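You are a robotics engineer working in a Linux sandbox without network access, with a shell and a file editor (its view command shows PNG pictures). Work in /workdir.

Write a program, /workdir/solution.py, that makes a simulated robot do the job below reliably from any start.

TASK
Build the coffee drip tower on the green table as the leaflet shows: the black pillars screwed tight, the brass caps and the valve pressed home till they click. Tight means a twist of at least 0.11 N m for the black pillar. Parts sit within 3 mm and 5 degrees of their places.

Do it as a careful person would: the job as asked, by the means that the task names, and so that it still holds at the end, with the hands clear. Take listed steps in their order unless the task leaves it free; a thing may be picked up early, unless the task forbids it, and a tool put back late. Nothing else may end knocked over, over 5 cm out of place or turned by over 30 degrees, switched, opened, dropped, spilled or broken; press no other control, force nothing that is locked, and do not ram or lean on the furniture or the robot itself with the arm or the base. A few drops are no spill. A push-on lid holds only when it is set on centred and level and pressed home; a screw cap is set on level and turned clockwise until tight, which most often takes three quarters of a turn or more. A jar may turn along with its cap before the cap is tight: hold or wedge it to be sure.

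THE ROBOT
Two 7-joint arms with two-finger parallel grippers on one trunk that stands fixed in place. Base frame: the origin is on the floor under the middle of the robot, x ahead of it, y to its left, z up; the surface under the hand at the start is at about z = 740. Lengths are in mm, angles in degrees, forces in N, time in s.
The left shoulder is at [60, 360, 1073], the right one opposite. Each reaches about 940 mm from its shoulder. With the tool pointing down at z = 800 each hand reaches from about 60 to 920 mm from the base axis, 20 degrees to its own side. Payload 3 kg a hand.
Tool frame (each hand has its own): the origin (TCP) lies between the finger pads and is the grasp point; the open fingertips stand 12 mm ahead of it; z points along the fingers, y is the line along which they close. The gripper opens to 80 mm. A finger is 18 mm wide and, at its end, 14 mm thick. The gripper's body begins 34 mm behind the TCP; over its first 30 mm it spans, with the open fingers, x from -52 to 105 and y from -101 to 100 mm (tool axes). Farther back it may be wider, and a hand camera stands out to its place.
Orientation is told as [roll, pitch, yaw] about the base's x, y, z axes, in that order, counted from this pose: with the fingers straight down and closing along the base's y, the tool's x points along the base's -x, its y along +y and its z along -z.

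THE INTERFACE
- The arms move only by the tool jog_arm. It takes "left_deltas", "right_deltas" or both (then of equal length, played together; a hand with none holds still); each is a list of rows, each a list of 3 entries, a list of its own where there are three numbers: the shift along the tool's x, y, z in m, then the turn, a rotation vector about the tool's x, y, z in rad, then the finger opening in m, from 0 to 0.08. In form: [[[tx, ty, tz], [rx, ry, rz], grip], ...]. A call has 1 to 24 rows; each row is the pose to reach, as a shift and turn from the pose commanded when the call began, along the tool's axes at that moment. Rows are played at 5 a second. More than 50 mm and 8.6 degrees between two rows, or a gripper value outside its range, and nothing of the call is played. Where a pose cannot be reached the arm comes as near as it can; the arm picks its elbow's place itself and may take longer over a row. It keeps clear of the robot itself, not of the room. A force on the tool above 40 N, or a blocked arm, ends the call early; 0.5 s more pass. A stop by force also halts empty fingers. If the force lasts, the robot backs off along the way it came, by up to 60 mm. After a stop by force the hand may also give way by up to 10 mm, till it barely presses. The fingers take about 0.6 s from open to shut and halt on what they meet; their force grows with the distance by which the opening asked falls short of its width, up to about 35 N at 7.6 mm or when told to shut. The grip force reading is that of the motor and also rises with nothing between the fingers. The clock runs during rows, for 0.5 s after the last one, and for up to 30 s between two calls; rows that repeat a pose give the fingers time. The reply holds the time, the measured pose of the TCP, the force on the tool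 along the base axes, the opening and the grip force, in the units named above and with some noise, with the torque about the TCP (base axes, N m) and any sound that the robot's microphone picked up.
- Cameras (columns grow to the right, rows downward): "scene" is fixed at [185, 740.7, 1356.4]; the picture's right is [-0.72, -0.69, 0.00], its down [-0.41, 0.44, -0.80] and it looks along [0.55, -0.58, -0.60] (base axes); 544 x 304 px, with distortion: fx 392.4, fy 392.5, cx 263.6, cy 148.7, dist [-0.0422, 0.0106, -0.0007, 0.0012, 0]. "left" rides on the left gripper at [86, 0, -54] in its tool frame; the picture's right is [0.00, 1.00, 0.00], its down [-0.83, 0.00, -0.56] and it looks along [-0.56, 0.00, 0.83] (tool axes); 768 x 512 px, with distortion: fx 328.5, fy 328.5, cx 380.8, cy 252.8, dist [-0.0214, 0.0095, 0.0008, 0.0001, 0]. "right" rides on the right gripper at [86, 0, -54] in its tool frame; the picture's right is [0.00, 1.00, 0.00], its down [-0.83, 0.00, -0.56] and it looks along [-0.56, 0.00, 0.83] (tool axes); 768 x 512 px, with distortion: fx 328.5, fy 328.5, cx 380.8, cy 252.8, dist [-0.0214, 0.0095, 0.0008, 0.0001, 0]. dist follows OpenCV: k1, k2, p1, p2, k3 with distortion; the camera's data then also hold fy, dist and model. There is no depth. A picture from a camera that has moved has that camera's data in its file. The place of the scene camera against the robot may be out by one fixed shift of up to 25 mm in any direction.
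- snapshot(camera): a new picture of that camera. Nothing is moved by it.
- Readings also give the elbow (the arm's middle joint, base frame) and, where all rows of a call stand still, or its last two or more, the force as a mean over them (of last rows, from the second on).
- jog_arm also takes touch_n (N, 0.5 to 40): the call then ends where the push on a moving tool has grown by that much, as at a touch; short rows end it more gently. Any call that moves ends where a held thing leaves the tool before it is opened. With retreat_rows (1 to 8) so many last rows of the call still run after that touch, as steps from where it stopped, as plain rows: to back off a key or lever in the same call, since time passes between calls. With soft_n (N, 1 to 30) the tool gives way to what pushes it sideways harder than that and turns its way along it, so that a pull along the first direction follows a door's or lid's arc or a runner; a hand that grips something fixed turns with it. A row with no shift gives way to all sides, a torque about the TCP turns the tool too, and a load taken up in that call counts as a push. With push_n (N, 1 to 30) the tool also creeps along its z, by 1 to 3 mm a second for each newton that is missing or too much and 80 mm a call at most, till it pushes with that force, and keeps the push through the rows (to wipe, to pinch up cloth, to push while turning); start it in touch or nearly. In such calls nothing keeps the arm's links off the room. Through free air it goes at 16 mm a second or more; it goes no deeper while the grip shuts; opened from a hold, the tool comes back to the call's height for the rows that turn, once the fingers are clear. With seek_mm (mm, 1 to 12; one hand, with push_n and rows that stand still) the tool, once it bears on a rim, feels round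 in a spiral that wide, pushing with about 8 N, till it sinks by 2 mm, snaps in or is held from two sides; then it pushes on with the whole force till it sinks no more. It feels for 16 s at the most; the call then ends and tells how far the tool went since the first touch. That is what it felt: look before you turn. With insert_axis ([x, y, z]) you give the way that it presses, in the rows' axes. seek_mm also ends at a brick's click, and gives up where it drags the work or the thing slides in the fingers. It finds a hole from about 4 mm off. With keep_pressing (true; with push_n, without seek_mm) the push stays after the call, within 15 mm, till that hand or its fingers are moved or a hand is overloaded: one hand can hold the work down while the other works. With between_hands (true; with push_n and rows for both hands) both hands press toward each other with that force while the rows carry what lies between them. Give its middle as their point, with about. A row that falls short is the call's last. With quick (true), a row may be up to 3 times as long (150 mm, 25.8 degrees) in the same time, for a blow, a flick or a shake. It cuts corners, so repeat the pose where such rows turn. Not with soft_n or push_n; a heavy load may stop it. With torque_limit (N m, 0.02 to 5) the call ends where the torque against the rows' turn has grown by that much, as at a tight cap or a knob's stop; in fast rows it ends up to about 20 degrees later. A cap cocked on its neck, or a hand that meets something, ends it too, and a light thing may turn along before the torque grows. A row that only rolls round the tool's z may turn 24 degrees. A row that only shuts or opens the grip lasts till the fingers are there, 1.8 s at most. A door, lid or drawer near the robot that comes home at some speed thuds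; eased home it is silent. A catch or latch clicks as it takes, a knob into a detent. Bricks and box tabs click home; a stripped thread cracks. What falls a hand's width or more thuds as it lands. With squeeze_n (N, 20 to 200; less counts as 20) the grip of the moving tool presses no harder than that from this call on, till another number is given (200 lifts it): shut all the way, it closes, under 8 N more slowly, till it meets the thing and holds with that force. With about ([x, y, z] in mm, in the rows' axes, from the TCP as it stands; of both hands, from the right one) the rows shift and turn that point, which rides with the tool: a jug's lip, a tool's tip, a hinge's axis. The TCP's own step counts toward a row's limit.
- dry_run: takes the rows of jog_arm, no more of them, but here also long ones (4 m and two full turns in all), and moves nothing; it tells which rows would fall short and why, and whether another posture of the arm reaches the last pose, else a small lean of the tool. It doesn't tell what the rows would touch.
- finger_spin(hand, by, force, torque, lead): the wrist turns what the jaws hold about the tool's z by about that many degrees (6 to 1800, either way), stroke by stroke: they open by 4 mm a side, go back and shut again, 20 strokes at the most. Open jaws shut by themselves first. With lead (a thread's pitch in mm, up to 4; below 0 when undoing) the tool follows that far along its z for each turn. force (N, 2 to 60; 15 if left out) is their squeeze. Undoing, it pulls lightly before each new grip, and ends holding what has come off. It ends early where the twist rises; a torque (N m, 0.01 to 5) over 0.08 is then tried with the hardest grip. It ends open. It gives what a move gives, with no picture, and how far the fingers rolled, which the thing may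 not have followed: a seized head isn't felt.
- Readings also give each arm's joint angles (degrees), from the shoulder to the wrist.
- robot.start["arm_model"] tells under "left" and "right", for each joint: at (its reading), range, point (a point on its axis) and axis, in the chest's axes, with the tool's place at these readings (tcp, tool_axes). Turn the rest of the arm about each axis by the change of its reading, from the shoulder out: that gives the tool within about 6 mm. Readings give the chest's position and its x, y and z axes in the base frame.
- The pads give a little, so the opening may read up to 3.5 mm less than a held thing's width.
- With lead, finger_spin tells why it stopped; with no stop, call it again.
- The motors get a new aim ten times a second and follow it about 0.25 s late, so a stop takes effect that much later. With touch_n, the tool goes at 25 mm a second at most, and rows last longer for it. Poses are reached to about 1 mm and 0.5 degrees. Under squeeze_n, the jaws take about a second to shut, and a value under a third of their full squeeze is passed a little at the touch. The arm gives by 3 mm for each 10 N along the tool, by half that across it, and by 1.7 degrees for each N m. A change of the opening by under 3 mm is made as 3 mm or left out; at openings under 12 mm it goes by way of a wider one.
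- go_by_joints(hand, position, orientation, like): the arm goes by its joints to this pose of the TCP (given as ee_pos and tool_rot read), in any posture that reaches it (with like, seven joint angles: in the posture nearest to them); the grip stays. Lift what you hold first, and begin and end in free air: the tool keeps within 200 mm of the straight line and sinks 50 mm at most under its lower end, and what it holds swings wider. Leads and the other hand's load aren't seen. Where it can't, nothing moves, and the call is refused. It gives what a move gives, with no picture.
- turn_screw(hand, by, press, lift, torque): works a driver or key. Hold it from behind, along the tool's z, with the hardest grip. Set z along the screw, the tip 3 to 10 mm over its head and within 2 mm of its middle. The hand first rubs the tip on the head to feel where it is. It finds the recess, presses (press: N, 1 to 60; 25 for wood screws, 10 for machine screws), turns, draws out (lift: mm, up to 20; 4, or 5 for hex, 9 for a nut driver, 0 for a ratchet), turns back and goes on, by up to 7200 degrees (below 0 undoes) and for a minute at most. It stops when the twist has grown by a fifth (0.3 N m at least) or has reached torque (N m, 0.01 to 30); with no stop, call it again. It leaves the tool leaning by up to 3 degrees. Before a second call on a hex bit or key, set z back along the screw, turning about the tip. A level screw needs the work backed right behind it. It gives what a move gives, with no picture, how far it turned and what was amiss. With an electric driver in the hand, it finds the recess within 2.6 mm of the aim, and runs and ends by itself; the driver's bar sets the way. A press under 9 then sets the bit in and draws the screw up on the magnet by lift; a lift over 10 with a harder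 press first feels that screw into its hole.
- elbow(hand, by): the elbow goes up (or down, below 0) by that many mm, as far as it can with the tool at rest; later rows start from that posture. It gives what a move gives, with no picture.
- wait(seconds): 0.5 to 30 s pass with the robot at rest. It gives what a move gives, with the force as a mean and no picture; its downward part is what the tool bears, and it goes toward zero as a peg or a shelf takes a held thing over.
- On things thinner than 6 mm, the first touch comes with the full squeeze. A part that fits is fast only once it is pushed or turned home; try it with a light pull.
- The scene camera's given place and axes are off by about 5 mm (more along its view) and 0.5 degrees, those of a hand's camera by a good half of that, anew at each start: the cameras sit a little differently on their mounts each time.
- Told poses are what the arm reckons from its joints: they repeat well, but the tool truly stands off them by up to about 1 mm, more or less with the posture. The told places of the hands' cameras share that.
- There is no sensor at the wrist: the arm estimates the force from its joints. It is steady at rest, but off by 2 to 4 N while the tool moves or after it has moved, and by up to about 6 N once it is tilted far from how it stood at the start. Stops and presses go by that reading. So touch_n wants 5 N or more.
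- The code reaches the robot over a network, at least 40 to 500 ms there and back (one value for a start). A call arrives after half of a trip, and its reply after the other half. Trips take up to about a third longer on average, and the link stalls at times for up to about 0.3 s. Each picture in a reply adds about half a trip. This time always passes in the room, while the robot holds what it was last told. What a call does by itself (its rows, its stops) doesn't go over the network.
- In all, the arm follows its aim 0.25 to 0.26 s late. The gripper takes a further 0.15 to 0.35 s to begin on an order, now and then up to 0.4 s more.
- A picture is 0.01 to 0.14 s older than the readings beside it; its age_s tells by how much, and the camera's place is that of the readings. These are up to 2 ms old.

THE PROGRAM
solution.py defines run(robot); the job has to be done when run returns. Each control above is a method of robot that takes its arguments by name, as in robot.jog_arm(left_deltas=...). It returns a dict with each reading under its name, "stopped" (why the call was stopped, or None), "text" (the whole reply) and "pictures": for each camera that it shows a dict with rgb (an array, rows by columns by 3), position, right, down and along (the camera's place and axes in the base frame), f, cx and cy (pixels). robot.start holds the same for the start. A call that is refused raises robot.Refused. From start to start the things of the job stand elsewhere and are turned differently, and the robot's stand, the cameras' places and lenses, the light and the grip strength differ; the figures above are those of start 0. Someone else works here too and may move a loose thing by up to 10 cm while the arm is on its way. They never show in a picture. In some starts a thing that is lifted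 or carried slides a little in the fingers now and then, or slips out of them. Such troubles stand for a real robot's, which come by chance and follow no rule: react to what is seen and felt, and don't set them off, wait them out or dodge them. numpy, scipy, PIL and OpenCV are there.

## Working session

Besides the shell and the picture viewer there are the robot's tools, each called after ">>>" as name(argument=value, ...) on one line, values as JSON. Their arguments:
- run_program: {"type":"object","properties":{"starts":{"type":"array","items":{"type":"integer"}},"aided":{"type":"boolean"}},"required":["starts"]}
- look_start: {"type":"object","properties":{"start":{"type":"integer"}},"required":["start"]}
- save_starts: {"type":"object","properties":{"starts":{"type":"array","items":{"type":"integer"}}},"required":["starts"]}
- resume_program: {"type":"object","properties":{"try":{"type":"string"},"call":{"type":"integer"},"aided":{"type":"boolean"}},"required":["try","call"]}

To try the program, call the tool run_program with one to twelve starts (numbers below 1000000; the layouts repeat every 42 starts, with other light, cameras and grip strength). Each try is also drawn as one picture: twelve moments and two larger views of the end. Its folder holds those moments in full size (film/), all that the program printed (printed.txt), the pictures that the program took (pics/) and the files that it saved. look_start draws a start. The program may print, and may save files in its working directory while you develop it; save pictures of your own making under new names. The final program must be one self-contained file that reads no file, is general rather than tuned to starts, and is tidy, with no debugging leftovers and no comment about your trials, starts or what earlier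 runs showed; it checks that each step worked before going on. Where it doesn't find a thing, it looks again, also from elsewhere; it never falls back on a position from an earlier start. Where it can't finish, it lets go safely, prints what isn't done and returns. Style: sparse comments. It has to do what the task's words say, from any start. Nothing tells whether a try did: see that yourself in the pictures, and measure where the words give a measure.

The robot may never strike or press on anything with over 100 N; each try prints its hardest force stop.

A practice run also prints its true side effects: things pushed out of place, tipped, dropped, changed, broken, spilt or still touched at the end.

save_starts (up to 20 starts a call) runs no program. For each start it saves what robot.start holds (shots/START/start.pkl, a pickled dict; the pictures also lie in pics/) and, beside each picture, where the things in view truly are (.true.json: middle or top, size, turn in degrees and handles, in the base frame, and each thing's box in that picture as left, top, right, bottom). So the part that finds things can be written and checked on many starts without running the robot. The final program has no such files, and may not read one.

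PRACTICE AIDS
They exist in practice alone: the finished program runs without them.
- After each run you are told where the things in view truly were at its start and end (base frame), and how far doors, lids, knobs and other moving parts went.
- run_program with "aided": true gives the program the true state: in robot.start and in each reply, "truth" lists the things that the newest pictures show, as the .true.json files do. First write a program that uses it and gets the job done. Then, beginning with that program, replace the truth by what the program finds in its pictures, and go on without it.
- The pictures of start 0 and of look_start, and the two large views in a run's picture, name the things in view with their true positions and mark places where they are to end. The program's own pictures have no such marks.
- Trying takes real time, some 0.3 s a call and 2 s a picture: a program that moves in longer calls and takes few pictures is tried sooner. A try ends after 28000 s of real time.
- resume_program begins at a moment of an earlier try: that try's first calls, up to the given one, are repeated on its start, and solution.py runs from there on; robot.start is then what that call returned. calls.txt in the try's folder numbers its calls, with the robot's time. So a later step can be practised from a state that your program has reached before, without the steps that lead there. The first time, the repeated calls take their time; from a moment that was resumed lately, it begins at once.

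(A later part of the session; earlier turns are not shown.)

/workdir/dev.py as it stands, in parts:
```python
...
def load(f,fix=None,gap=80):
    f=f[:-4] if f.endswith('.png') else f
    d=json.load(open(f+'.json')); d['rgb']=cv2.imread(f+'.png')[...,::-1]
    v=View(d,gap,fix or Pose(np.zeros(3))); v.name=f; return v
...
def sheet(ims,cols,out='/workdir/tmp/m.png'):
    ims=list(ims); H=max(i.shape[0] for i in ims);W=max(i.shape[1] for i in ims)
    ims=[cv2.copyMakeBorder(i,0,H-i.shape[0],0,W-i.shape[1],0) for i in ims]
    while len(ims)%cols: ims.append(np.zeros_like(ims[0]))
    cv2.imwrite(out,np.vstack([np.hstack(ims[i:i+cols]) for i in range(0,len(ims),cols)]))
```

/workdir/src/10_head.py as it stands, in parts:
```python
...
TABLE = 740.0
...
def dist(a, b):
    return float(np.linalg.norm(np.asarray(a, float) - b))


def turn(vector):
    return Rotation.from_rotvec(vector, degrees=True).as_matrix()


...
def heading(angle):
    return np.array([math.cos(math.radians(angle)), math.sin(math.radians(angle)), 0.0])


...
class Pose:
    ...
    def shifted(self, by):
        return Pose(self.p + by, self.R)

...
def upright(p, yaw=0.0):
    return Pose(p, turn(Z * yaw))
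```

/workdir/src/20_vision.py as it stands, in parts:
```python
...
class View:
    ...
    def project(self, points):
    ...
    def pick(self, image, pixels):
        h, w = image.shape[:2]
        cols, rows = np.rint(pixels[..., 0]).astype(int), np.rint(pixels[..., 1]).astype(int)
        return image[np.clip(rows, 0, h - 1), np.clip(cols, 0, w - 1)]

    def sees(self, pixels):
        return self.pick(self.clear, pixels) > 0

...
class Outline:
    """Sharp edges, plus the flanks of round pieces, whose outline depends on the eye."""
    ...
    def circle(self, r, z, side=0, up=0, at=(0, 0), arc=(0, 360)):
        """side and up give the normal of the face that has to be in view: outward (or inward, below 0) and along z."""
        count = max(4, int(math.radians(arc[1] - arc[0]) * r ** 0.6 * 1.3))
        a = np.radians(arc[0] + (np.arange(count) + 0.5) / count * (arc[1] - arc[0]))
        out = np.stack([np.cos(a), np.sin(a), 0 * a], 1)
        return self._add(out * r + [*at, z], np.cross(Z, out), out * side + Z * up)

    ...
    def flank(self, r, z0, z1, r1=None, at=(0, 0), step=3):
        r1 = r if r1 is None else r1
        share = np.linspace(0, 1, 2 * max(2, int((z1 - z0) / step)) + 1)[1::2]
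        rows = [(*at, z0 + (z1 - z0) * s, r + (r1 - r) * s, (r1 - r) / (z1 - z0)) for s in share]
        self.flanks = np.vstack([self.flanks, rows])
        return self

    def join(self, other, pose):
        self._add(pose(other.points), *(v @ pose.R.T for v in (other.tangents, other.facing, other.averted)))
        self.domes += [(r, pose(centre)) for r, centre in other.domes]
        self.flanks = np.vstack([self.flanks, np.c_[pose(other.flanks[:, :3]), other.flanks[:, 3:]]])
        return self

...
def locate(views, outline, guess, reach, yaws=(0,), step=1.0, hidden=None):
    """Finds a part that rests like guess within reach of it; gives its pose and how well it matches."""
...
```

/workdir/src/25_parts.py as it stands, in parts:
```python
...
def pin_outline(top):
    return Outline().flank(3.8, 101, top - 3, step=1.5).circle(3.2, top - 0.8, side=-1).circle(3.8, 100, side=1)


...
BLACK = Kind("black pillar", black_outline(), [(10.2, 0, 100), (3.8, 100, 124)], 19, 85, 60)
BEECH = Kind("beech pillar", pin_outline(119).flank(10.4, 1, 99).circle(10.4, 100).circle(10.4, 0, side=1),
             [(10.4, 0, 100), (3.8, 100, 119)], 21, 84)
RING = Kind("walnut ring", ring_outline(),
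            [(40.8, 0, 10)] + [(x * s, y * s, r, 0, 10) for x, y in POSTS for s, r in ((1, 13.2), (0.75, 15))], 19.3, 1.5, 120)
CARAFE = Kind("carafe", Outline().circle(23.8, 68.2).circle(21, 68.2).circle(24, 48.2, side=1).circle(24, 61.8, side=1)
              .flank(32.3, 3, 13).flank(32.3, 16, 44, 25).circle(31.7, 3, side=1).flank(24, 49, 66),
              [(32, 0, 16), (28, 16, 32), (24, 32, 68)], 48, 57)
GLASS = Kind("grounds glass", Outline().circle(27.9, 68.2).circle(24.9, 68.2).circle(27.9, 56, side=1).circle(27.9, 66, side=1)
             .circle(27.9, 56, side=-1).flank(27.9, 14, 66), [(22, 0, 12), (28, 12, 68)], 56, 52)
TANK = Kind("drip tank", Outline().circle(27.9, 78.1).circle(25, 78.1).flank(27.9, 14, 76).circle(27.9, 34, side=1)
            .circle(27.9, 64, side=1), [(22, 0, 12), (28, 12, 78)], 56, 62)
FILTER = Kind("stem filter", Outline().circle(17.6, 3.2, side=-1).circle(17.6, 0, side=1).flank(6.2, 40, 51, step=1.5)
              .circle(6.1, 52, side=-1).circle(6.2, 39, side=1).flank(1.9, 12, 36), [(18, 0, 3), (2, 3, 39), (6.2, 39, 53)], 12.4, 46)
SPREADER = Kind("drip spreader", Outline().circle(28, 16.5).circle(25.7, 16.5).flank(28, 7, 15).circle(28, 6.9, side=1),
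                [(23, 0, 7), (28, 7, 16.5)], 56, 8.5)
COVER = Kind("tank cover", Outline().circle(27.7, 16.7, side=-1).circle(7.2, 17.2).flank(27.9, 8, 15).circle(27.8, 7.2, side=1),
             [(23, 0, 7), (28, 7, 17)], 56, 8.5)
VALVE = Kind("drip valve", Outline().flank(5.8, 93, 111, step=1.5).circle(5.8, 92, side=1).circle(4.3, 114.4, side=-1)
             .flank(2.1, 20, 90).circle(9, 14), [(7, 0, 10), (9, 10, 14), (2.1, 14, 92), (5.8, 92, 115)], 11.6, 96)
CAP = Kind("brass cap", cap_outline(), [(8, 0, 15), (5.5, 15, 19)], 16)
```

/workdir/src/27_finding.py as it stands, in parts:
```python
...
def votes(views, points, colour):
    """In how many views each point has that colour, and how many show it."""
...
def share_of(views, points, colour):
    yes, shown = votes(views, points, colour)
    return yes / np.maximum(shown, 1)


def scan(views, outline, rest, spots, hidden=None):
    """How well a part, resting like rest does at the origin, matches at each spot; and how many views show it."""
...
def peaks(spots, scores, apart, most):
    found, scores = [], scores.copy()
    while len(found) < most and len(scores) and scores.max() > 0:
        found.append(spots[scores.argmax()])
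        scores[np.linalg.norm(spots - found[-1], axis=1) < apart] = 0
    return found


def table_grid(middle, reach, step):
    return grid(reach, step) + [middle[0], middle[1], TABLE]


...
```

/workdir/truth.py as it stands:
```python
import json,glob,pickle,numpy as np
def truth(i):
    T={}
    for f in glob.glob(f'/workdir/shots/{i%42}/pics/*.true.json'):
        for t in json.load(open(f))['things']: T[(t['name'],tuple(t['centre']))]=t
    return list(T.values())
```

```bash
cd /workdir && sed -n 260,310p src/50_job.py; for f in exp/util.py exp/hooks.py exp/known0.py exp/e4.py exp/e6.py mont.py; do echo "## $f"; cat $f; done; ls runs runs/022_start10 runs/022_start10/pics
```

```text
        arm.move(arm.pose.shifted(Z * 25), shift=8)
        arm.move(arm.pose.shifted(Z * (rise - 25)))

    def screw(self, arm):
        for _ in range(4):
            reply = arm.call("finger_spin", hand=arm.name, by=1000, force=25, torque=0.14, lead=1.0)
            if "torque asked" in reply["text"]:
                break
        arm.call("finger_spin", hand=arm.name, by=14, force=25, torque=0.25, lead=1.0)
        arm.opening = arm.gap

    def set_down(self, arm, end):
        part = arm.part
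        self.travel(arm, (end @ arm.hold.inv()).shifted(Z * 50))
        self.check_hold(arm, arm.look())
        goal = end @ arm.hold.inv()
        if not arm.move(goal.shifted(Z * 5), shift=5, touch_n=8):
            arm.move(goal.shifted(Z * -10), shift=1.3, touch_n=6)
        part.pose, part.floor = end, TABLE
        self.release(arm, 55)
        self.loose.append(part)

    def press(self, arm):
        arm.move(arm.pose.shifted(Z * -36), shift=1.5, touch_n=30)

    def do(self, step):
        while True:
            transfer, final = self.plan(step)
            arm, transfer.part.pose = self.arms[transfer.hand], transfer.start
            self.take(arm, transfer.part, transfer.hold)
            if final:
                break
            self.set_down(arm, transfer.end)
        self.insert(arm, step, transfer.end)
        if step.kind is BLACK:
            self.screw(arm)
        if step.kind in (CAP, VALVE):
            self.press(arm)
        self.release(arm, {CARAFE: 130, CAP: 40}.get(step.kind, 55))
        step.done = True


## exp/util.py
np.set_printoptions(precision=2,suppress=True,linewidth=170)
import re,pickle,base64,zlib,time,functools
def brief(r,h,tag=''):
    skip=('chest','left' if h=='right' else 'right',h+'_elbow',h+'_joint',h+' joints',h+'_ft_force')
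    print(tag,' | '.join(l.replace(h+'_','') for l in r['text'].split('\n') if not l.startswith(skip)),'F',r.get(h+'_ft_force'))
    return r
def tr(r,name,near):
    T=[t for t in r.get('truth',[]) if name in t['name']]
    if T:
        t=min(T,key=lambda t:dist(t['centre'][:2],np.array(near[:2]))); print('   truth',t['name'],t['centre'],t['yaw'],t['tilt'],t['foot_top_z'])
N={'calls':0,'img':0}
def overlay(view,items,name,size=420,pad=25):
    pxs=[trace(view,o,p,h)[1] for o,p,h in items]; px=np.vstack(pxs+[view.project(items[0][1].p[None])] if not len(pxs[0]) else pxs[:1])
    c=(px.min(0)+px.max(0))/2; w=min((px.max(0)-px.min(0)).max()+2*pad,700); s=size/w
    M=np.array([[-s,0,size/2+s*c[0]],[0,-s,size/2+s*c[1]]])
    im=cv2.warpAffine(np.ascontiguousarray(view.rgb[...,::-1]),M,(size,size),flags=cv2.INTER_CUBIC)
    for q,col in zip(pxs,[(255,0,255),(0,255,255),(255,255,0)]):
        for p in q@M[:,:2].T+M[:,2]: cv2.circle(im,(int(p[0]*8),int(p[1]*8)),7,col,-1,cv2.LINE_AA,3)
    N['img']+=1; cv2.imwrite('d%03d_%s.jpg'%(N['img'],name.replace(' ','_')),im)
_call=Arm.call
def call(self,control,**a):
    r=_call(self,control,**a); N['calls']+=1
    extra=[l for l in r['text'].split('\n') if not l.startswith(('chest','left','right','clock','truth'))]
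    if extra and any(extra): print('    [%s %s]'%(control,self.name),re.sub('stopped in row.*as much as was asked.*tool got','touch',' | '.join(extra))[:260],'z',round(self.pose.p[2],1),'F',self.force)
    return r
Arm.call=call
def relative(hold,ref):
    d=hold@ref.inv(); return '%s %s'%(d.p,turn_of(d.R))
def snapshot_state(job):
    kinds={k:v for k,v in globals().items() if isinstance(v,Kind)}; name={id(v):k for k,v in kinds.items()}
    P=lambda p:(p.p.tolist(),p.R.tolist())
    return dict(base=P(job.base),steps=[(s.done,P(s.seat)) for s in job.steps],loose=[(name[id(p.kind)],P(p.pose),p.floor) for p in job.loose],
        fix={h:P(a.fix) for h,a in job.arms.items()},opening={h:a.opening for h,a in job.arms.items()},clutter=np.round(job.clutter).astype(np.int16).tolist())
def restore(job,d):
    job.base=Pose(*d['base']); job.loose=[Part(globals()[k],Pose(*p),f) for k,p,f in d['loose']]; job.clutter=np.array(d['clutter'],float)
    for s,(done,seat) in zip(job.steps,d['steps']):
        s.done=done
    for h,a in job.arms.items(): a.fix=Pose(*d['fix'][h]); a.opening=d['opening'][h]
def checkpoint(job,tag):
    clock=job.arms['left'].state['clock']
    pickle.dump((clock,snapshot_state(job)),open('cp_%s.pkl'%tag,'wb')); print('== checkpoint',tag,'clock',clock)
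## exp/hooks.py
def hook(name):
    def deco(f):
        old=getattr(Job,name)
        setattr(Job,name,lambda self,*a,**k:f(old,self,*a,**k))
    return deco
@hook('plan')
def _(old,self,step):
    t=time.process_time(); r=old(self,step); (cost,hand,part,hold,start,end),final=r
    g,e=start@hold.inv(),end@hold.inv()
    D=lambda g:'yaw %.0f lean %.0f'%(bearing(g.R[:,1])-90,np.degrees(np.arcsin(-g.R[2,0])))
    print('PLAN',step.kind.name,hand,'cost %.1f'%cost,'pick',part.pose.p,D(g),'put' if final else 'stage %s'%end.p,D(e),'%.1fs'%(time.process_time()-t)); return r
@hook('take')
def _(old,self,arm,part,hold):
    p0=part.pose; old(self,arm,part,hold); print('  took: moved',part.pose.p-p0.p,'gap',arm.gap,'hold',relative(arm.hold,hold))
@hook('check_hold')
def _(old,self,arm,view):
    h0=arm.hold; s=old(self,arm,view); print('  hold',relative(arm.hold,h0),'score %.2f gap %.1f'%(s,arm.gap)); return s
@hook('check_tower')
def _(old,self,arm,view,step):
    b0=self.base; r=old(self,arm,view,step); hid=self.screen(arm,view,self.base.p); g=r@step.seat.inv()
    print('  tower',self.base.p[:2],'%.1f'%self.base.yaw,'guides',g.p[:2]-self.base.p[:2],'%.1f'%(g.yaw-self.base.yaw),'score %.2f %.2f'%(match([view],outline_of(s for s in self.steps if s.done),self.base,hidden=hid)[0],match([view],outline_of(step.guides),g,hidden=hid)[0]))
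    items=[(outline_of(s for s in self.steps if s.done),self.base,hid)]
    if arm.part: items.append((arm.part.kind.outline,view.tool@arm.hold,None))
    overlay(view,items,step.kind.name,size=700); return r
@hook('insert')
def _(old,self,arm,step,end):
    s=old(self,arm,step,end); print('  inserted: short %.1f'%s); return s
@hook('travel')
def _(old,self,arm,goal):
    try: old(self,arm,goal)
    except Trouble:
        P=Posture(arm.name,goal); print('  travel failed',arm.pose.p,goal.p,turn_of(arm.pose.R.T@goal.R),arm.state[arm.name+'_joint angles'],'model',np.round([P.span,P.bend,P.roll,P.spin]),P.elbow,arm.state[arm.name+'_elbow']); raise
## exp/known0.py
CAL={'left':[0.26,1.208,0.938,-0.074,0.13,-0.052],'right':[0.163,2.159,-4.491,-0.224,0.12,-0.025]}
def lying_cap(x,y,h):
    R=turn(Z*h)@turn(Y*101); return Part(CAP,Pose(np.array([x,y,748.0])-R[:,2]*10,R))
def known0(job):
    for h in HANDS: job.arms[h].fix=Pose(CAL[h][:3],turn(CAL[h][3:]))
    job.base=upright([679.7,109.5,740]); U=lambda k,x,y,z=740,yaw=0:Part(k,upright([x,y,z],yaw),z)
    job.loose=[U(BLACK,x,y,752,26) for x,y in((625,-14),(621.3,-69.5),(618,-124))]+[U(BEECH,x,y,752) for x,y in((695,-19),(691,-74),(687.3,-129.3))]+[
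      U(VALVE,579.1,-172.2,755),U(RING,501.1,260.7,740,-1.8),U(RING,786.5,288.5,740,-1.8),U(CARAFE,636.8,486.2),U(GLASS,630.9,379.8),U(TANK,738,414.4),U(FILTER,796.2,178),
      U(SPREADER,789.3,-101.4),U(COVER,534.7,117.9),lying_cap(683,-279,48),lying_cap(768,-244,59),lying_cap(798,-34,6)]
    g=lambda x0,x1,y0,y1,z:[(x,y,z) for x in np.arange(x0,x1+1,12) for y in np.arange(y0,y1+1,12)]
    job.clutter=np.array(g(560,720,-195,10,752)+[(950+0.35*dz,y,740+dz) for dz in range(0,260,15) for y in range(100,900,15)]+g(700,900,490,800,760),float)
## exp/e4.py
def run(robot):
    job=Job(robot); restore(job,STATE)
    for i,step in enumerate(job.steps):
        if step.done: continue
        try: job.do(step)
        except Trouble as e: print('TROUBLE',e); return
        tr(robot.snapshot(camera='left'),step.kind.name.split()[-1],job.base(step.seat.p))
        checkpoint(job,'%02d'%i)
        if i==18: return
## exp/e6.py
def run(robot):
    job=Job(robot); job.first_looks(robot.start['pictures'])
    for a in job.arms.values():
        job.look_round(a); print(a.name,a.fix.p,turn_of(a.fix.R),job.base.p[:2])
    checkpoint(job,'00')
## mont.py
import cv2, numpy as np, sys, glob, os
# usage: mont.py out cols scale flip files...
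out,cols,sc,flip=sys.argv[1],int(sys.argv[2]),float(sys.argv[3]),int(sys.argv[4])
ims=[]
for f in sys.argv[5:]:
    im=cv2.imread(f)
    if flip: im=np.ascontiguousarray(im[::-1,::-1])
    im=cv2.resize(im,None,fx=sc,fy=sc,interpolation=cv2.INTER_AREA if sc<1 else cv2.INTER_CUBIC)
    cv2.putText(im,os.path.basename(f)[:-4],(4,16),0,0.5,(0,0,255),1); ims.append(im)
H=max(i.shape[0] for i in ims);W=max(i.shape[1] for i in ims)
ims=[cv2.copyMakeBorder(i,0,H-i.shape[0],0,W-i.shape[1],0) for i in ims]
while len(ims)%cols: ims.append(np.zeros_like(ims[0]))
cv2.imwrite(out,np.vstack([np.hstack(ims[i:i+cols]) for i in range(0,len(ims),cols)]))
runs:
004_start0
005_start0
006_start0
007_start0
008_start0
009_start0
010_start0
011_start0
012_start0
013_start0
014_start0
015_start0
016_start0
017_start0
018_start0
019_start0
020_start0
021_start0
022_start10
022_start14
022_start15
022_start17
022_start24
022_start30
022_start34
022_start35
022_start37
022_start4

runs/022_start10:
calls.txt
cp_00.pkl
film
film.png
pics
printed.txt
solution.py

runs/022_start10/pics:
000_left.json
000_left.png
000_right.json
000_right.png
000_scene.json
000_scene.png
004_left.json
004_left.png
006_left.json
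006_left.png
008_left.json
008_left.png
011_left.json
011_left.png
013_left.json
013_left.png
016_left.json
016_left.png
018_left.json
018_left.png
022_right.json
022_right.png
024_right.json
024_right.png
027_right.json
027_right.png
029_right.json
029_right.png
031_right.json
031_right.png
034_right.json
034_right.png
036_right.json
036_right.png
```

View /workdir/start0/pics/000_scene.png

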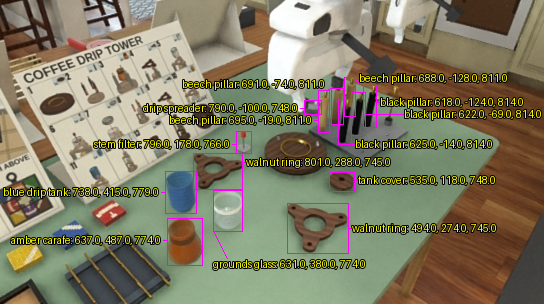

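```bash
cd /workdir && python3 mont.py tmp/m.png 4 0.62 0 $(ls runs/022_start10/pics/0[0-3]*_{left,right}.png | sort) && python3 -c "
from truth import truth
for t in truth(10): print(t)
" | cut -c1-330 | head -20
```

```text
{'name': 'beech pillar', 'centre': [794.0, -140.0, 811.0], 'size': [21.0, 21.0, 119.0], 'yaw': -95.0, 'tilt': 0, 'foot_top_z': [752.0, 871.0], 'box': [-5, 300, 101, 396]}
{'name': 'beech pillar', 'centre': [789.0, -195.0, 811.0], 'size': [21.0, 21.0, 119.0], 'yaw': -95.0, 'tilt': 0, 'foot_top_z': [752.0, 871.0], 'box': [-12, 297, 55, 364]}
{'name': 'beech pillar', 'centre': [784.0, -249.0, 811.0], 'size': [21.0, 21.0, 119.0], 'yaw': -95.0, 'tilt': 0, 'foot_top_z': [752.0, 871.0], 'box': [-11, 294, -2, 301]}
{'name': 'walnut ring', 'centre': [623.0, 255.0, 745.0], 'size': [127.0, 114.0, 10.0], 'yaw': -84.0, 'tilt': 0, 'foot_top_z': [740.0, 750.0], 'box': [343, 100, 488, 224]}
{'name': 'walnut ring', 'centre': [793.0, 240.0, 745.0], 'size': [127.0, 114.0, 10.0], 'yaw': -109.0, 'tilt': 0, 'foot_top_z': [740.0, 750.0], 'box': [357, 253, 459, 334]}
{'name': 'amber carafe', 'centre': [537.0, 381.0, 774.0], 'size': [64.0, 64.0, 68.0], 'yaw': 169.0, 'tilt': 0, 'foot_top_z': [740.0, 808.0], 'box': [533, 24, 658, 119]}
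{'name': 'grounds glass', 'centre': [717.0, 402.0, 774.0], 'size': [56.0, 56.0, 68.0], 'yaw': 161.0, 'tilt': 0, 'foot_top_z': [740.0, 808.0], 'box': [520, 234, 597, 308]}
{'name': 'blue drip tank', 'centre': [825.0, 402.0, 779.0], 'size': [56.0, 56.0, 78.0], 'yaw': -137.0, 'tilt': 0, 'foot_top_z': [740.0, 818.0], 'box': [499, 305, 554, 353]}
{'name': 'stem filter', 'centre': [927.0, -183.0, 766.0], 'size': [36.0, 36.0, 53.0], 'yaw': -55.0, 'tilt': 0, 'foot_top_z': [740.0, 793.0], 'box': [82, 358, 125, 400]}
{'name': 'drip spreader', 'centre': [870.0, -25.0, 748.0], 'size': [56.0, 56.0, 17.0], 'yaw': -51.0, 'tilt': 0, 'foot_top_z': [740.0, 757.0], 'box': [178, 328, 222, 360]}
{'name': 'tank cover', 'centre': [496.0, 81.0, 748.0], 'size': [56.0, 56.0, 17.0], 'yaw': 130.0, 'tilt': 0, 'foot_top_z': [740.0, 757.0], 'box': [147, -8, 232, 53]}
{'name': 'black pillar', 'centre': [724.0, -134.0, 814.0], 'size': [19.0, 22.0, 124.0], 'yaw': -95.0, 'tilt': 0, 'foot_top_z': [752.0, 876.0], 'box': [-11, 252, 77, 332]}
{'name': 'brass cap', 'centre': [858.0, 52.0, 748.0], 'size': [16.0, 16.0, 20.0], 'yaw': 76.0, 'tilt': 101, 'foot_top_z': [738.0, 758.0], 'box': [248, 333, 265, 345]}
{'name': 'black pillar', 'centre': [719.0, -189.0, 814.0], 'size': [19.0, 22.0, 124.0], 'yaw': -95.0, 'tilt': 0, 'foot_top_z': [752.0, 876.0], 'box': [-11, 249, 27, 286]}
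{'name': 'brass cap', 'centre': [547.0, -216.0, 748.0], 'size': [16.0, 16.0, 20.0], 'yaw': -74.0, 'tilt': 101, 'foot_top_z': [738.0, 758.0]}
{'name': 'black pillar', 'centre': [715.0, -244.0, 814.0], 'size': [19.0, 22.0, 124.0], 'yaw': -95.0, 'tilt': 0, 'foot_top_z': [752.0, 876.0]}
```

View /workdir/tmp/m.png

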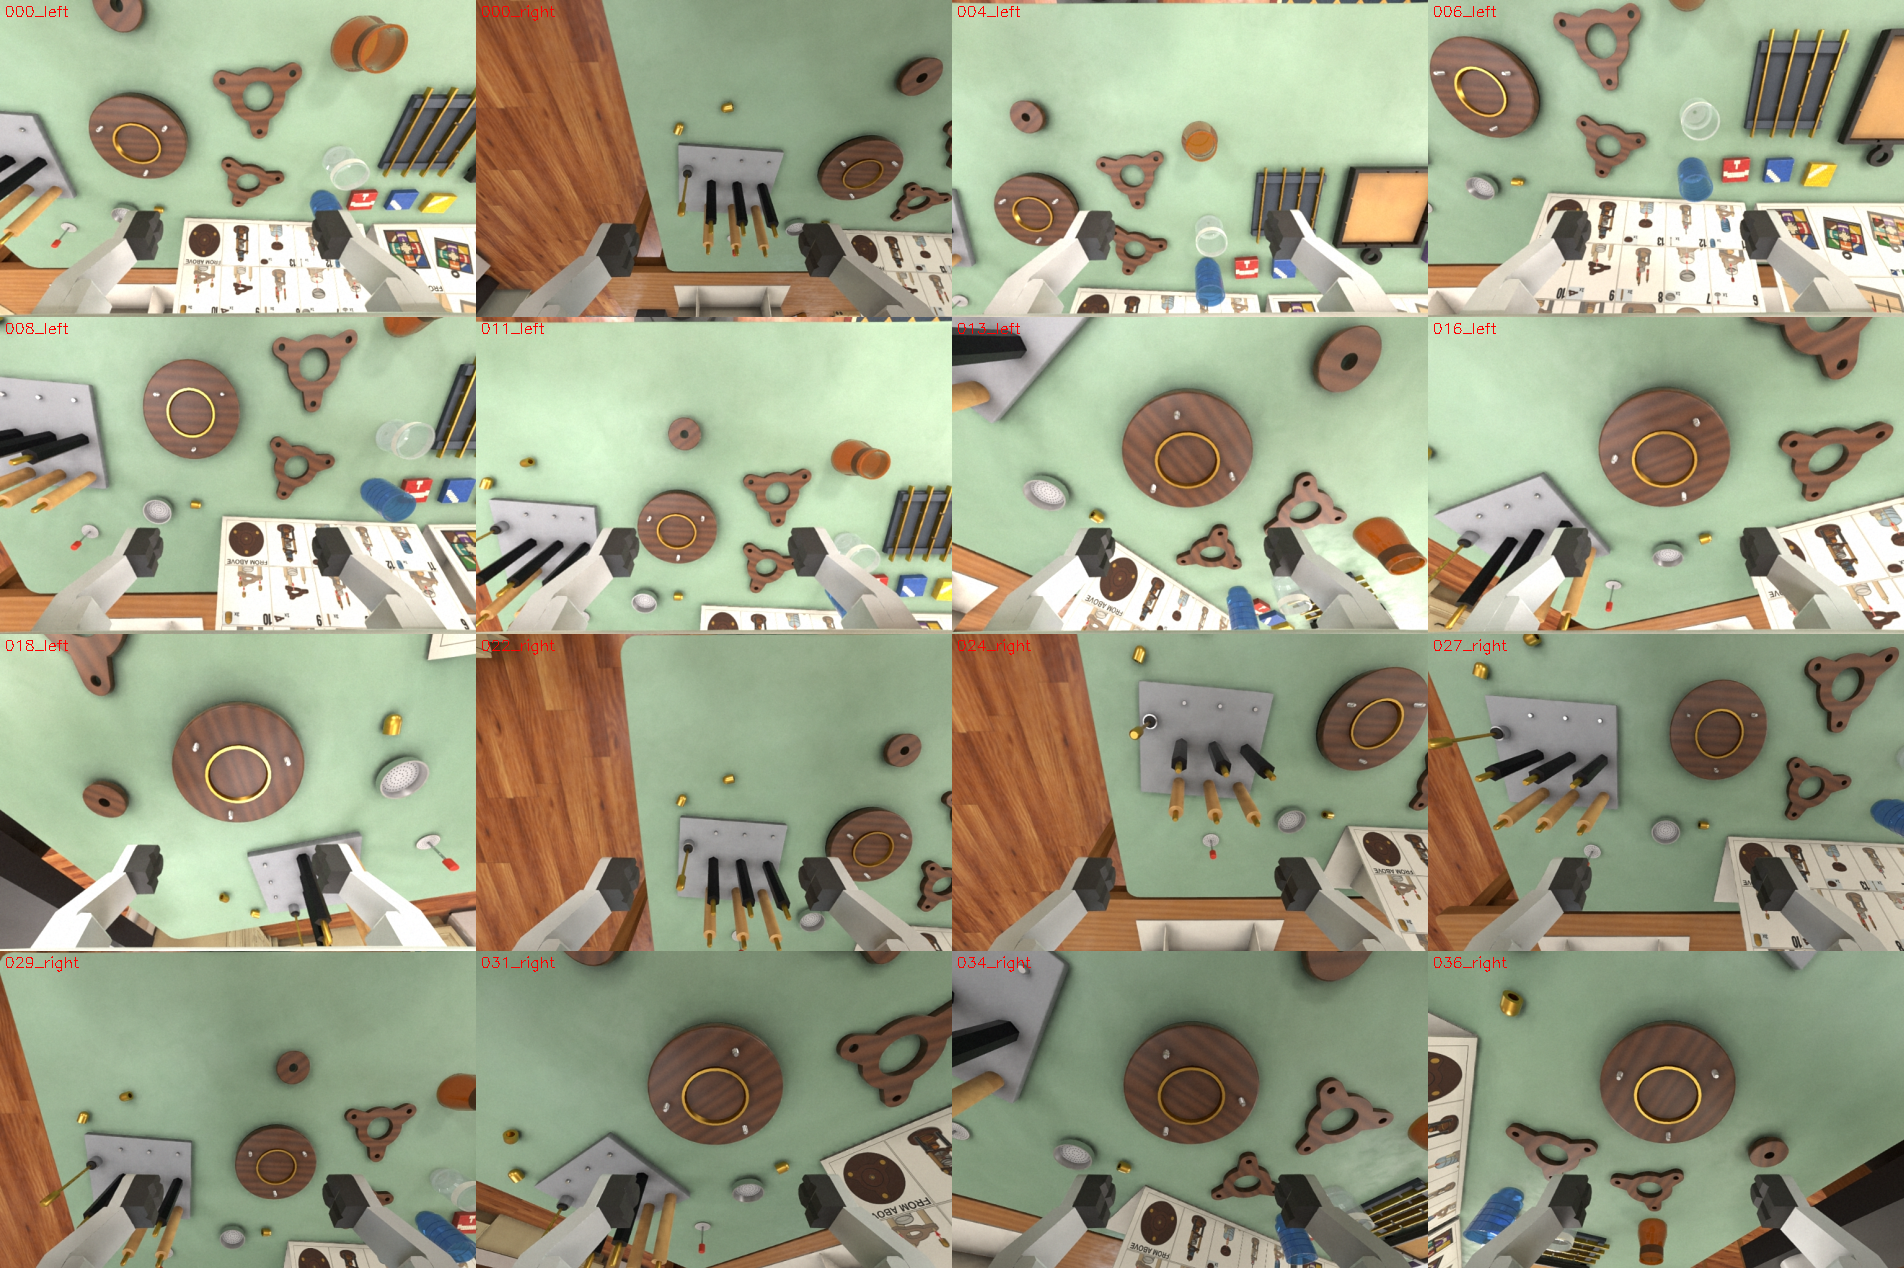

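```bash
cd /workdir && cat >> dev.py <<'EOF'
def survey_views(run):
    clock,st=pickle.load(open(f'/workdir/runs/{run}/cp_00.pkl','rb'))
    fs=sorted(f for f in glob.glob(f'/workdir/runs/{run}/pics/*.png') if 'scene' not in f)
    return [load(f,Pose(*st['fix']['left' if 'left' in f else 'right'])) for f in fs],Pose(*st['base'])
def ortho(views,middle,reach=520,step=2,z=TABLE):
    g=table_grid(middle,reach,step); g[:,2]=z; n=int(len(g)**.5)
    st=[]
    for v in views:
        px=v.project(g); c=v.pick(v.rgb,px).astype(np.float32); c[~v.sees(px)]=np.nan; st.append(c)
    import warnings
    with warnings.catch_warnings():
        warnings.simplefilter('ignore'); m=np.nan_to_num(np.nanmedian(st,0))
    return np.ascontiguousarray(m.reshape(n,n,3)[::-1,::-1,::-1].astype(np.uint8)),g,n
EOF
cat > tmp/t2.py <<'EOF'
exec(open('/workdir/dev.py').read())
ims=[]
for s in (10,17,37):
    V,b=survey_views(f'022_start{s}')
    im,g,n=ortho(V,b.p)
    yes,shown=votes(V,g,'table')
    m=np.dstack([(yes>=1)*120+(yes>=2)*135,(yes>=1)*120+(yes>=2)*135,(shown==0)*255]).reshape(n,n,3)[::-1,::-1].astype(np.uint8)
    ims.append(np.vstack([im,m])); print(b.p,b.yaw)
sheet(ims,3)
EOF
python3 tmp/t2.py
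```

```text
[680.14  59.48 740.  ] 0.04625019803360059
[630.19 -39.99 740.  ] 0.0055029098558436185
[580.21   9.55 740.  ] 0.024556767399132016
```

View /workdir/tmp/m.png

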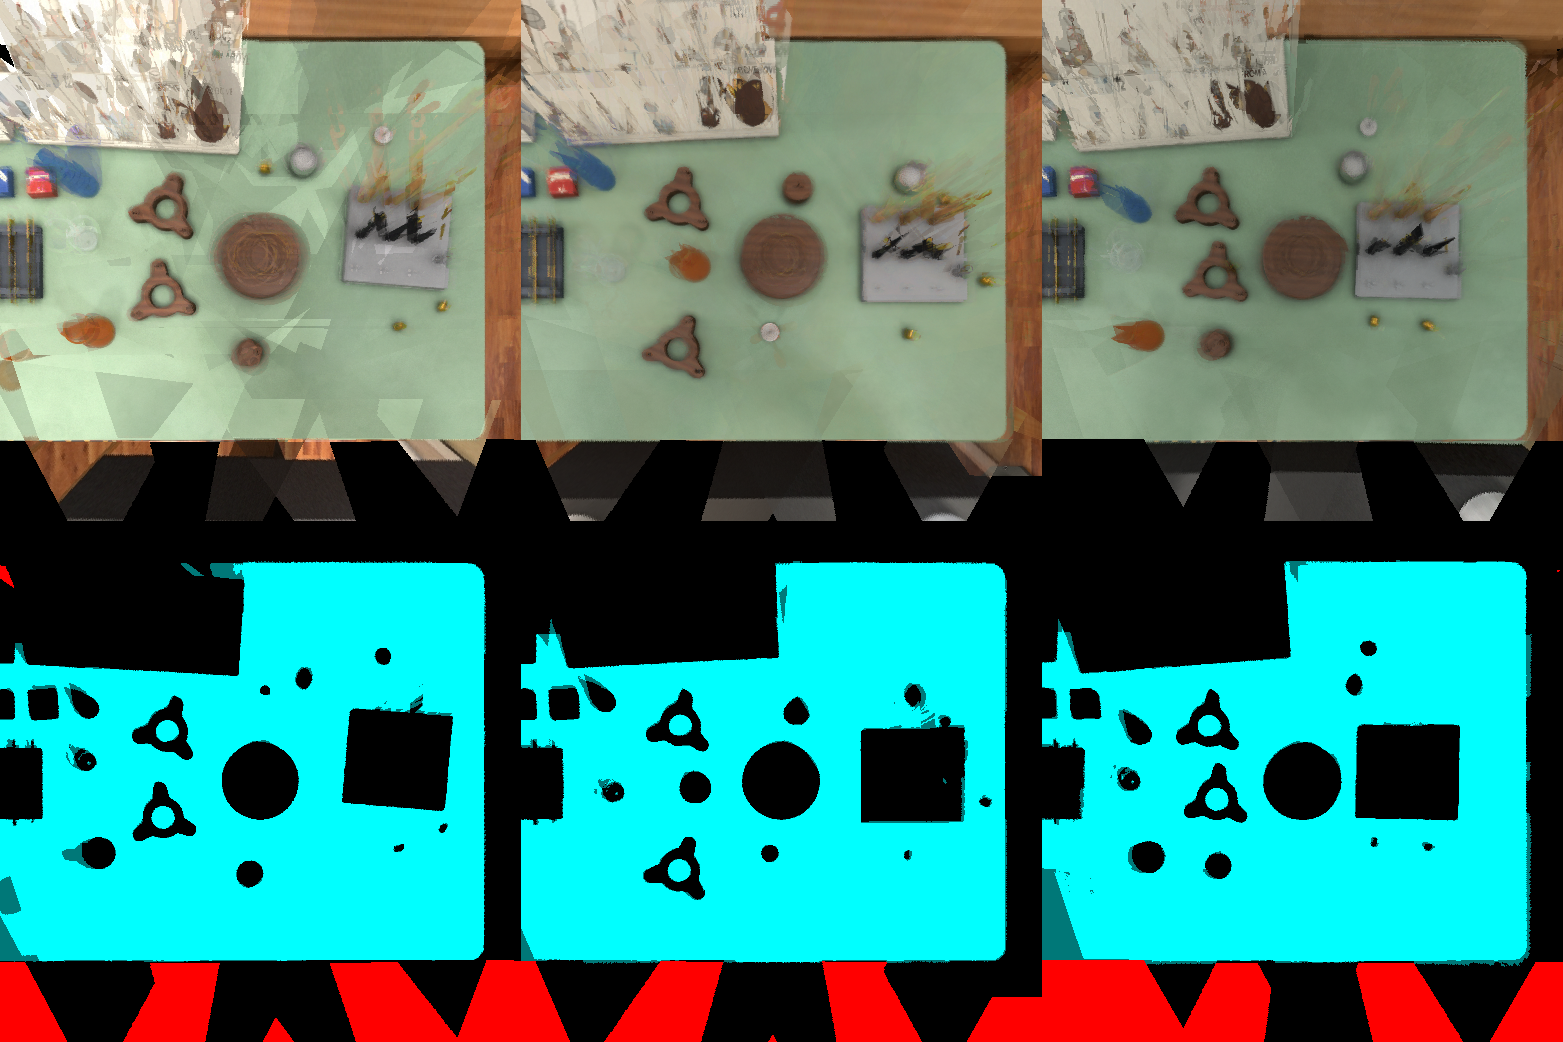

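```bash
cd /workdir && python3 - <<'EOF'
import re
s=open('src/25_parts.py').read()
s=s.replace('''.circle(27.9, 56, side=-1).flank(27.9, 14, 66), [(22, 0, 12), (28, 12, 68)], 56, 52)''','''.circle(27.9, 56, side=-1).flank(27.9, 23, 66), [(22, 0, 12), (28, 12, 68)], 56, 52)''')
s=s.replace('''.flank(27.9, 14, 76)''','''.flank(27.9, 23, 76)''')
open('src/25_parts.py','w').write(s)
EOF
cat > tmp/find.py <<'EOF'
def round_marks(r, z, count=6):
    return [heading(360 * k / count) * r + Z * z for k in range(count)]

def rim(*circles):
    outline = Outline()
    for r, z in circles:
        outline.circle(r, z)
    return outline

LOOKS = {
    BLACK: ("black", [Z * 15, Z * 40, Z * 65, Z * 90], pin_outline(124).flank(10.2, 1, 99)),
    BEECH: ("beech", [Z * 15, Z * 40, Z * 65, Z * 90], None),
    RING: ("wood", round_marks(32, 10), Outline().circle(23.5, 10).circle(40.8, 10)),
    CARAFE: ("amber", round_marks(14, 25, 4), None),
    GLASS: ("glass", round_marks(14, 35, 4), None),
    TANK: ("blue", round_marks(14, 45, 4), None),
    FILTER: ("red", [Z * 44, Z * 48], None),
    SPREADER: ("steel", round_marks(12, 12, 4), None),
    COVER: ("wood", round_marks(18, 16), None),
    VALVE: ("brass", [Z * 60, Z * 96, Z * 102, Z * 108], None),
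    CAP: ("brass", [Z * 8], None),
}
def cap_rest(yaw):
    R = turn(Z * yaw) @ turn(Y * 101)
    return Pose(Z * 8 - R[:, 2] * 10, R)

def candidates(views, kind, spots, floor, most):
    colour, marks, rough = LOOKS[kind]
    spots = spots + Z * (floor - TABLE)
    for mark in marks[:2]:
        spots = spots[share_of(views, spots + mark, colour) > 0.2]
    shares = share_of(views, spots[:, None] + marks, colour).mean(1)
    spots, shares = spots[shares > 0.3], shares[shares > 0.3]
    if kind is CAP:
        scores = shares
    else:
        scores = scan(views, rough or kind.outline, upright(np.zeros(3)), spots)[0] * shares
    found = []
    for p in peaks(spots, scores, kind.radius + 8, most):
        if kind is CAP:
            pose, score = max((locate(views, kind.outline, cap_rest(yaw).shifted(p), 4) for yaw in range(0, 360, 20)), key=lambda o: o[1])
            c = pose(Z*10) - Z*8
        else:
            pose, score = locate(views, kind.outline, upright(p), 3, np.arange(0, kind.period, 4) if kind.period else (0,))
            c = pose.p
        found.append((score, float(share_of(views, c + np.array(marks), colour).mean()), pose, c))
    return found
EOF
cat > tmp/t3.py <<'EOF'
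exec(open('/workdir/dev.py').read()); exec(open('/workdir/tmp/find.py').read())
from truth import truth
FL={BLACK:752,BEECH:752,VALVE:755}; CNT={BLACK:3,BEECH:3,RING:2,CAP:3}
for s in map(int,sys.argv[1:]):
    V,b=survey_views(f'022_start{s}'); T=truth(s); print('start',s)
    spots=table_grid(b.p+[40,0,0],480,2.5); spots=spots[(spots[:,0]>b.p[0]-370)&(spots[:,0]<b.p[0]+450)&(spots[:,1]>b.p[1]-460)&(np.hypot(*(spots-b.p)[:,:2].T)>70)]
    for kind in LOOKS:
        t=time.time(); F=candidates(V,kind,spots,FL.get(kind,740),CNT.get(kind,1)+2); out=[]
        for score,share,pose,c in F:
            tt=[x for x in T if kind.name.split()[-1] in x['name'] and kind.name.split()[0] in x['name']]
            cs=[np.array(x['centre'][:2])-(14.5*heading(x['yaw']+90)[:2] if kind is RING else 0) for x in tt]
            e=min([dist(c[:2],q) for q in cs],default=-1)
            out.append('%.2f/%.2f:%s'%(score,share,'%.1f'%e if 0<=e<6 else '(%d,%d)'%tuple(c[:2]-b.p[:2])))
        print('  %-14s %.1fs'%(kind.name,time.time()-t),'  '.join(out))
EOF
(python3 tmp/t3.py 10 17 > tmp/a.txt & python3 tmp/t3.py 37 4 > tmp/b.txt; wait; cat tmp/a.txt tmp/b.txt)
```

```text
start 10
  black pillar   4.0s 0.83/1.00:0.5  0.80/0.92:1.0  0.82/0.89:0.5  0.57/0.25:(-373,284)  0.30/0.59:(31,-228)
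  beech pillar   1.9s 0.79/1.00:0.6  0.79/1.00:0.3  0.74/0.68:1.2  0.37/0.49:(86,-257)  0.21/0.85:(432,-411)
  walnut ring    3.4s 0.84/1.00:0.8  0.83/1.00:0.7  0.25/0.72:(262,90)  0.16/0.37:(-196,19)
  carafe         2.2s 0.77/0.87:0.9  0.23/1.00:(450,-393)  0.21/1.00:(449,-454)
  grounds glass  2.9s 0.51/1.00:1.3  0.18/1.00:(272,393)  0.25/0.71:(250,481)
  drip tank      1.2s 0.61/1.00:0.3  0.27/0.70:(165,383)  0.24/0.74:(122,309)
  stem filter    1.1s 0.64/0.86:1.0  0.27/0.00:(-336,-462)  0.23/0.60:(106,402)
  drip spreader  2.4s 0.63/1.00:0.4  0.30/1.00:(234,295)  0.46/0.59:(-56,457)
  tank cover     1.7s 0.83/1.00:1.0  0.32/0.89:(253,96)  0.40/0.55:(107,176)
  drip valve     1.1s 0.79/0.96:(-3,-350)  0.39/0.85:(105,-306)  0.33/0.72:(108,-256)
  brass cap      10.4s 0.80/1.00:0.5  0.79/1.00:1.0  0.50/1.00:(-96,-360)  0.66/1.00:(-90,-363)  0.46/0.20:(-81,445)
start 17
  black pillar   3.4s 0.82/1.00:0.2  0.79/0.89:0.1  0.77/0.90:0.1  0.37/0.58:(0,-218)  0.32/0.52:(1,-272)
  beech pillar   1.6s 0.76/0.93:0.2  0.74/0.94:0.2  0.74/0.89:0.0  0.17/1.00:(430,-415)  0.19/1.00:(413,-448)
  walnut ring    3.5s 0.83/1.00:1.1  0.82/1.00:0.9  0.24/0.63:(294,60)  0.23/0.33:(124,-29)
  carafe         1.4s 0.75/0.91:0.3  0.21/0.92:(454,-410)  0.16/1.00:(411,-456)
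  grounds glass  2.7s 0.52/1.00:0.8  0.28/0.75:(42,-309)  0.25/0.93:(278,370)
  drip tank      0.8s 0.60/1.00:0.8  0.24/0.76:(179,382)  0.23/0.73:(137,322)
  stem filter    1.7s 0.71/1.00:0.4  0.22/0.90:(107,399)  0.38/0.20:(137,423)
  drip spreader  2.8s 0.54/0.95:0.4  0.40/0.46:(-62,474)  0.31/0.96:(260,180)
  tank cover     1.4s 0.82/0.97:0.5  0.33/0.80:(286,54)  0.45/0.54:(113,207)
  drip valve     1.0s 0.74/0.96:(-28,-343)  0.37/0.72:(75,-294)  0.31/0.74:(76,-240)
  brass cap      9.9s 0.46/1.00:(-152,-256)  0.71/1.00:0.8  0.48/0.00:(-80,445)  0.43/0.14:(65,445)  0.51/0.75:(116,-323)
start 37
  black pillar   4.1s 0.69/1.00:0.6  0.68/0.86:0.9  0.67/0.89:0.4  0.31/0.62:(3,-170)  0.29/0.53:(5,-221)
  beech pillar   2.0s 0.70/1.00:0.6  0.69/1.00:0.5  0.66/0.97:0.6  0.30/0.75:(437,2)  0.19/1.00:(434,-422)
  walnut ring    3.4s 0.83/0.97:1.4  0.79/0.80:1.5  0.24/0.61:(292,74)  0.17/0.39:(-177,164)
  carafe         2.1s 0.75/0.91:0.7  0.26/1.00:(453,-399)  0.17/1.00:(428,-460)
  grounds glass  3.3s 0.54/1.00:0.8  0.23/0.88:(277,465)  0.33/0.88:(312,417)
  drip tank      1.0s 0.61/1.00:0.6  0.24/0.64:(113,359)  0.24/0.44:(119,471)
  stem filter    1.1s 0.65/1.00:1.0  0.19/1.00:(-322,-438)  0.24/0.58:(108,411)
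  drip spreader  2.7s 0.57/0.97:2.2  0.39/0.71:(20,473)  0.39/0.60:(-47,474)
  tank cover     1.5s 0.76/1.00:0.5  0.29/0.79:(283,74)  0.39/0.54:(118,177)
  drip valve     0.8s 0.62/0.94:(-22,-290)  0.35/0.75:(82,-246)  0.28/0.68:(84,-185)
  brass cap      10.7s 0.64/1.00:(-132,-246)  0.55/1.00:2.5  0.65/1.00:(-128,-246)  0.52/0.92:3.5  0.47/0.00:(68,444)
start 4
  black pillar   3.2s 0.76/0.95:1.1  0.76/0.89:0.8  0.81/0.94:0.8  0.31/0.57:(-96,-225)  0.33/0.52:(-72,-209)
  beech pillar   1.5s 0.74/1.00:1.2  0.74/1.00:1.0  0.73/0.96:0.4  0.20/1.00:(439,-433)  0.17/0.81:(375,-441)
  walnut ring    3.7s 0.84/0.99:0.7  0.83/0.95:0.6  0.26/0.71:(271,39)  0.17/0.35:(-151,183)
  carafe         1.7s 0.78/0.95:0.2  0.21/1.00:(448,-456)  0.19/1.00:(386,-458)
  grounds glass  2.6s 0.55/1.00:0.9  0.18/1.00:(266,357)  0.22/0.94:(302,315)
  drip tank      1.7s 0.65/1.00:0.5  0.25/0.75:(168,352)  0.30/0.40:(112,473)
  stem filter    1.1s 0.71/1.00:1.8  0.25/0.67:(106,405)  0.19/1.00:(-321,-461)
  drip spreader  2.8s 0.64/1.00:1.5  0.49/0.60:(-60,470)  0.30/0.98:(241,170)
  tank cover     1.7s 0.83/1.00:0.3  0.33/0.82:(264,44)  0.45/0.47:(111,192)
  drip valve     0.8s 0.72/0.94:(-127,-292)  0.33/0.79:(-17,-248)  0.31/0.70:(-11,-196)
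  brass cap      10.3s 0.48/0.43:(-80,446)  0.77/1.00:0.9  0.77/1.00:0.9  0.38/0.00:(68,444)  0.76/1.00:(111,-129)
```

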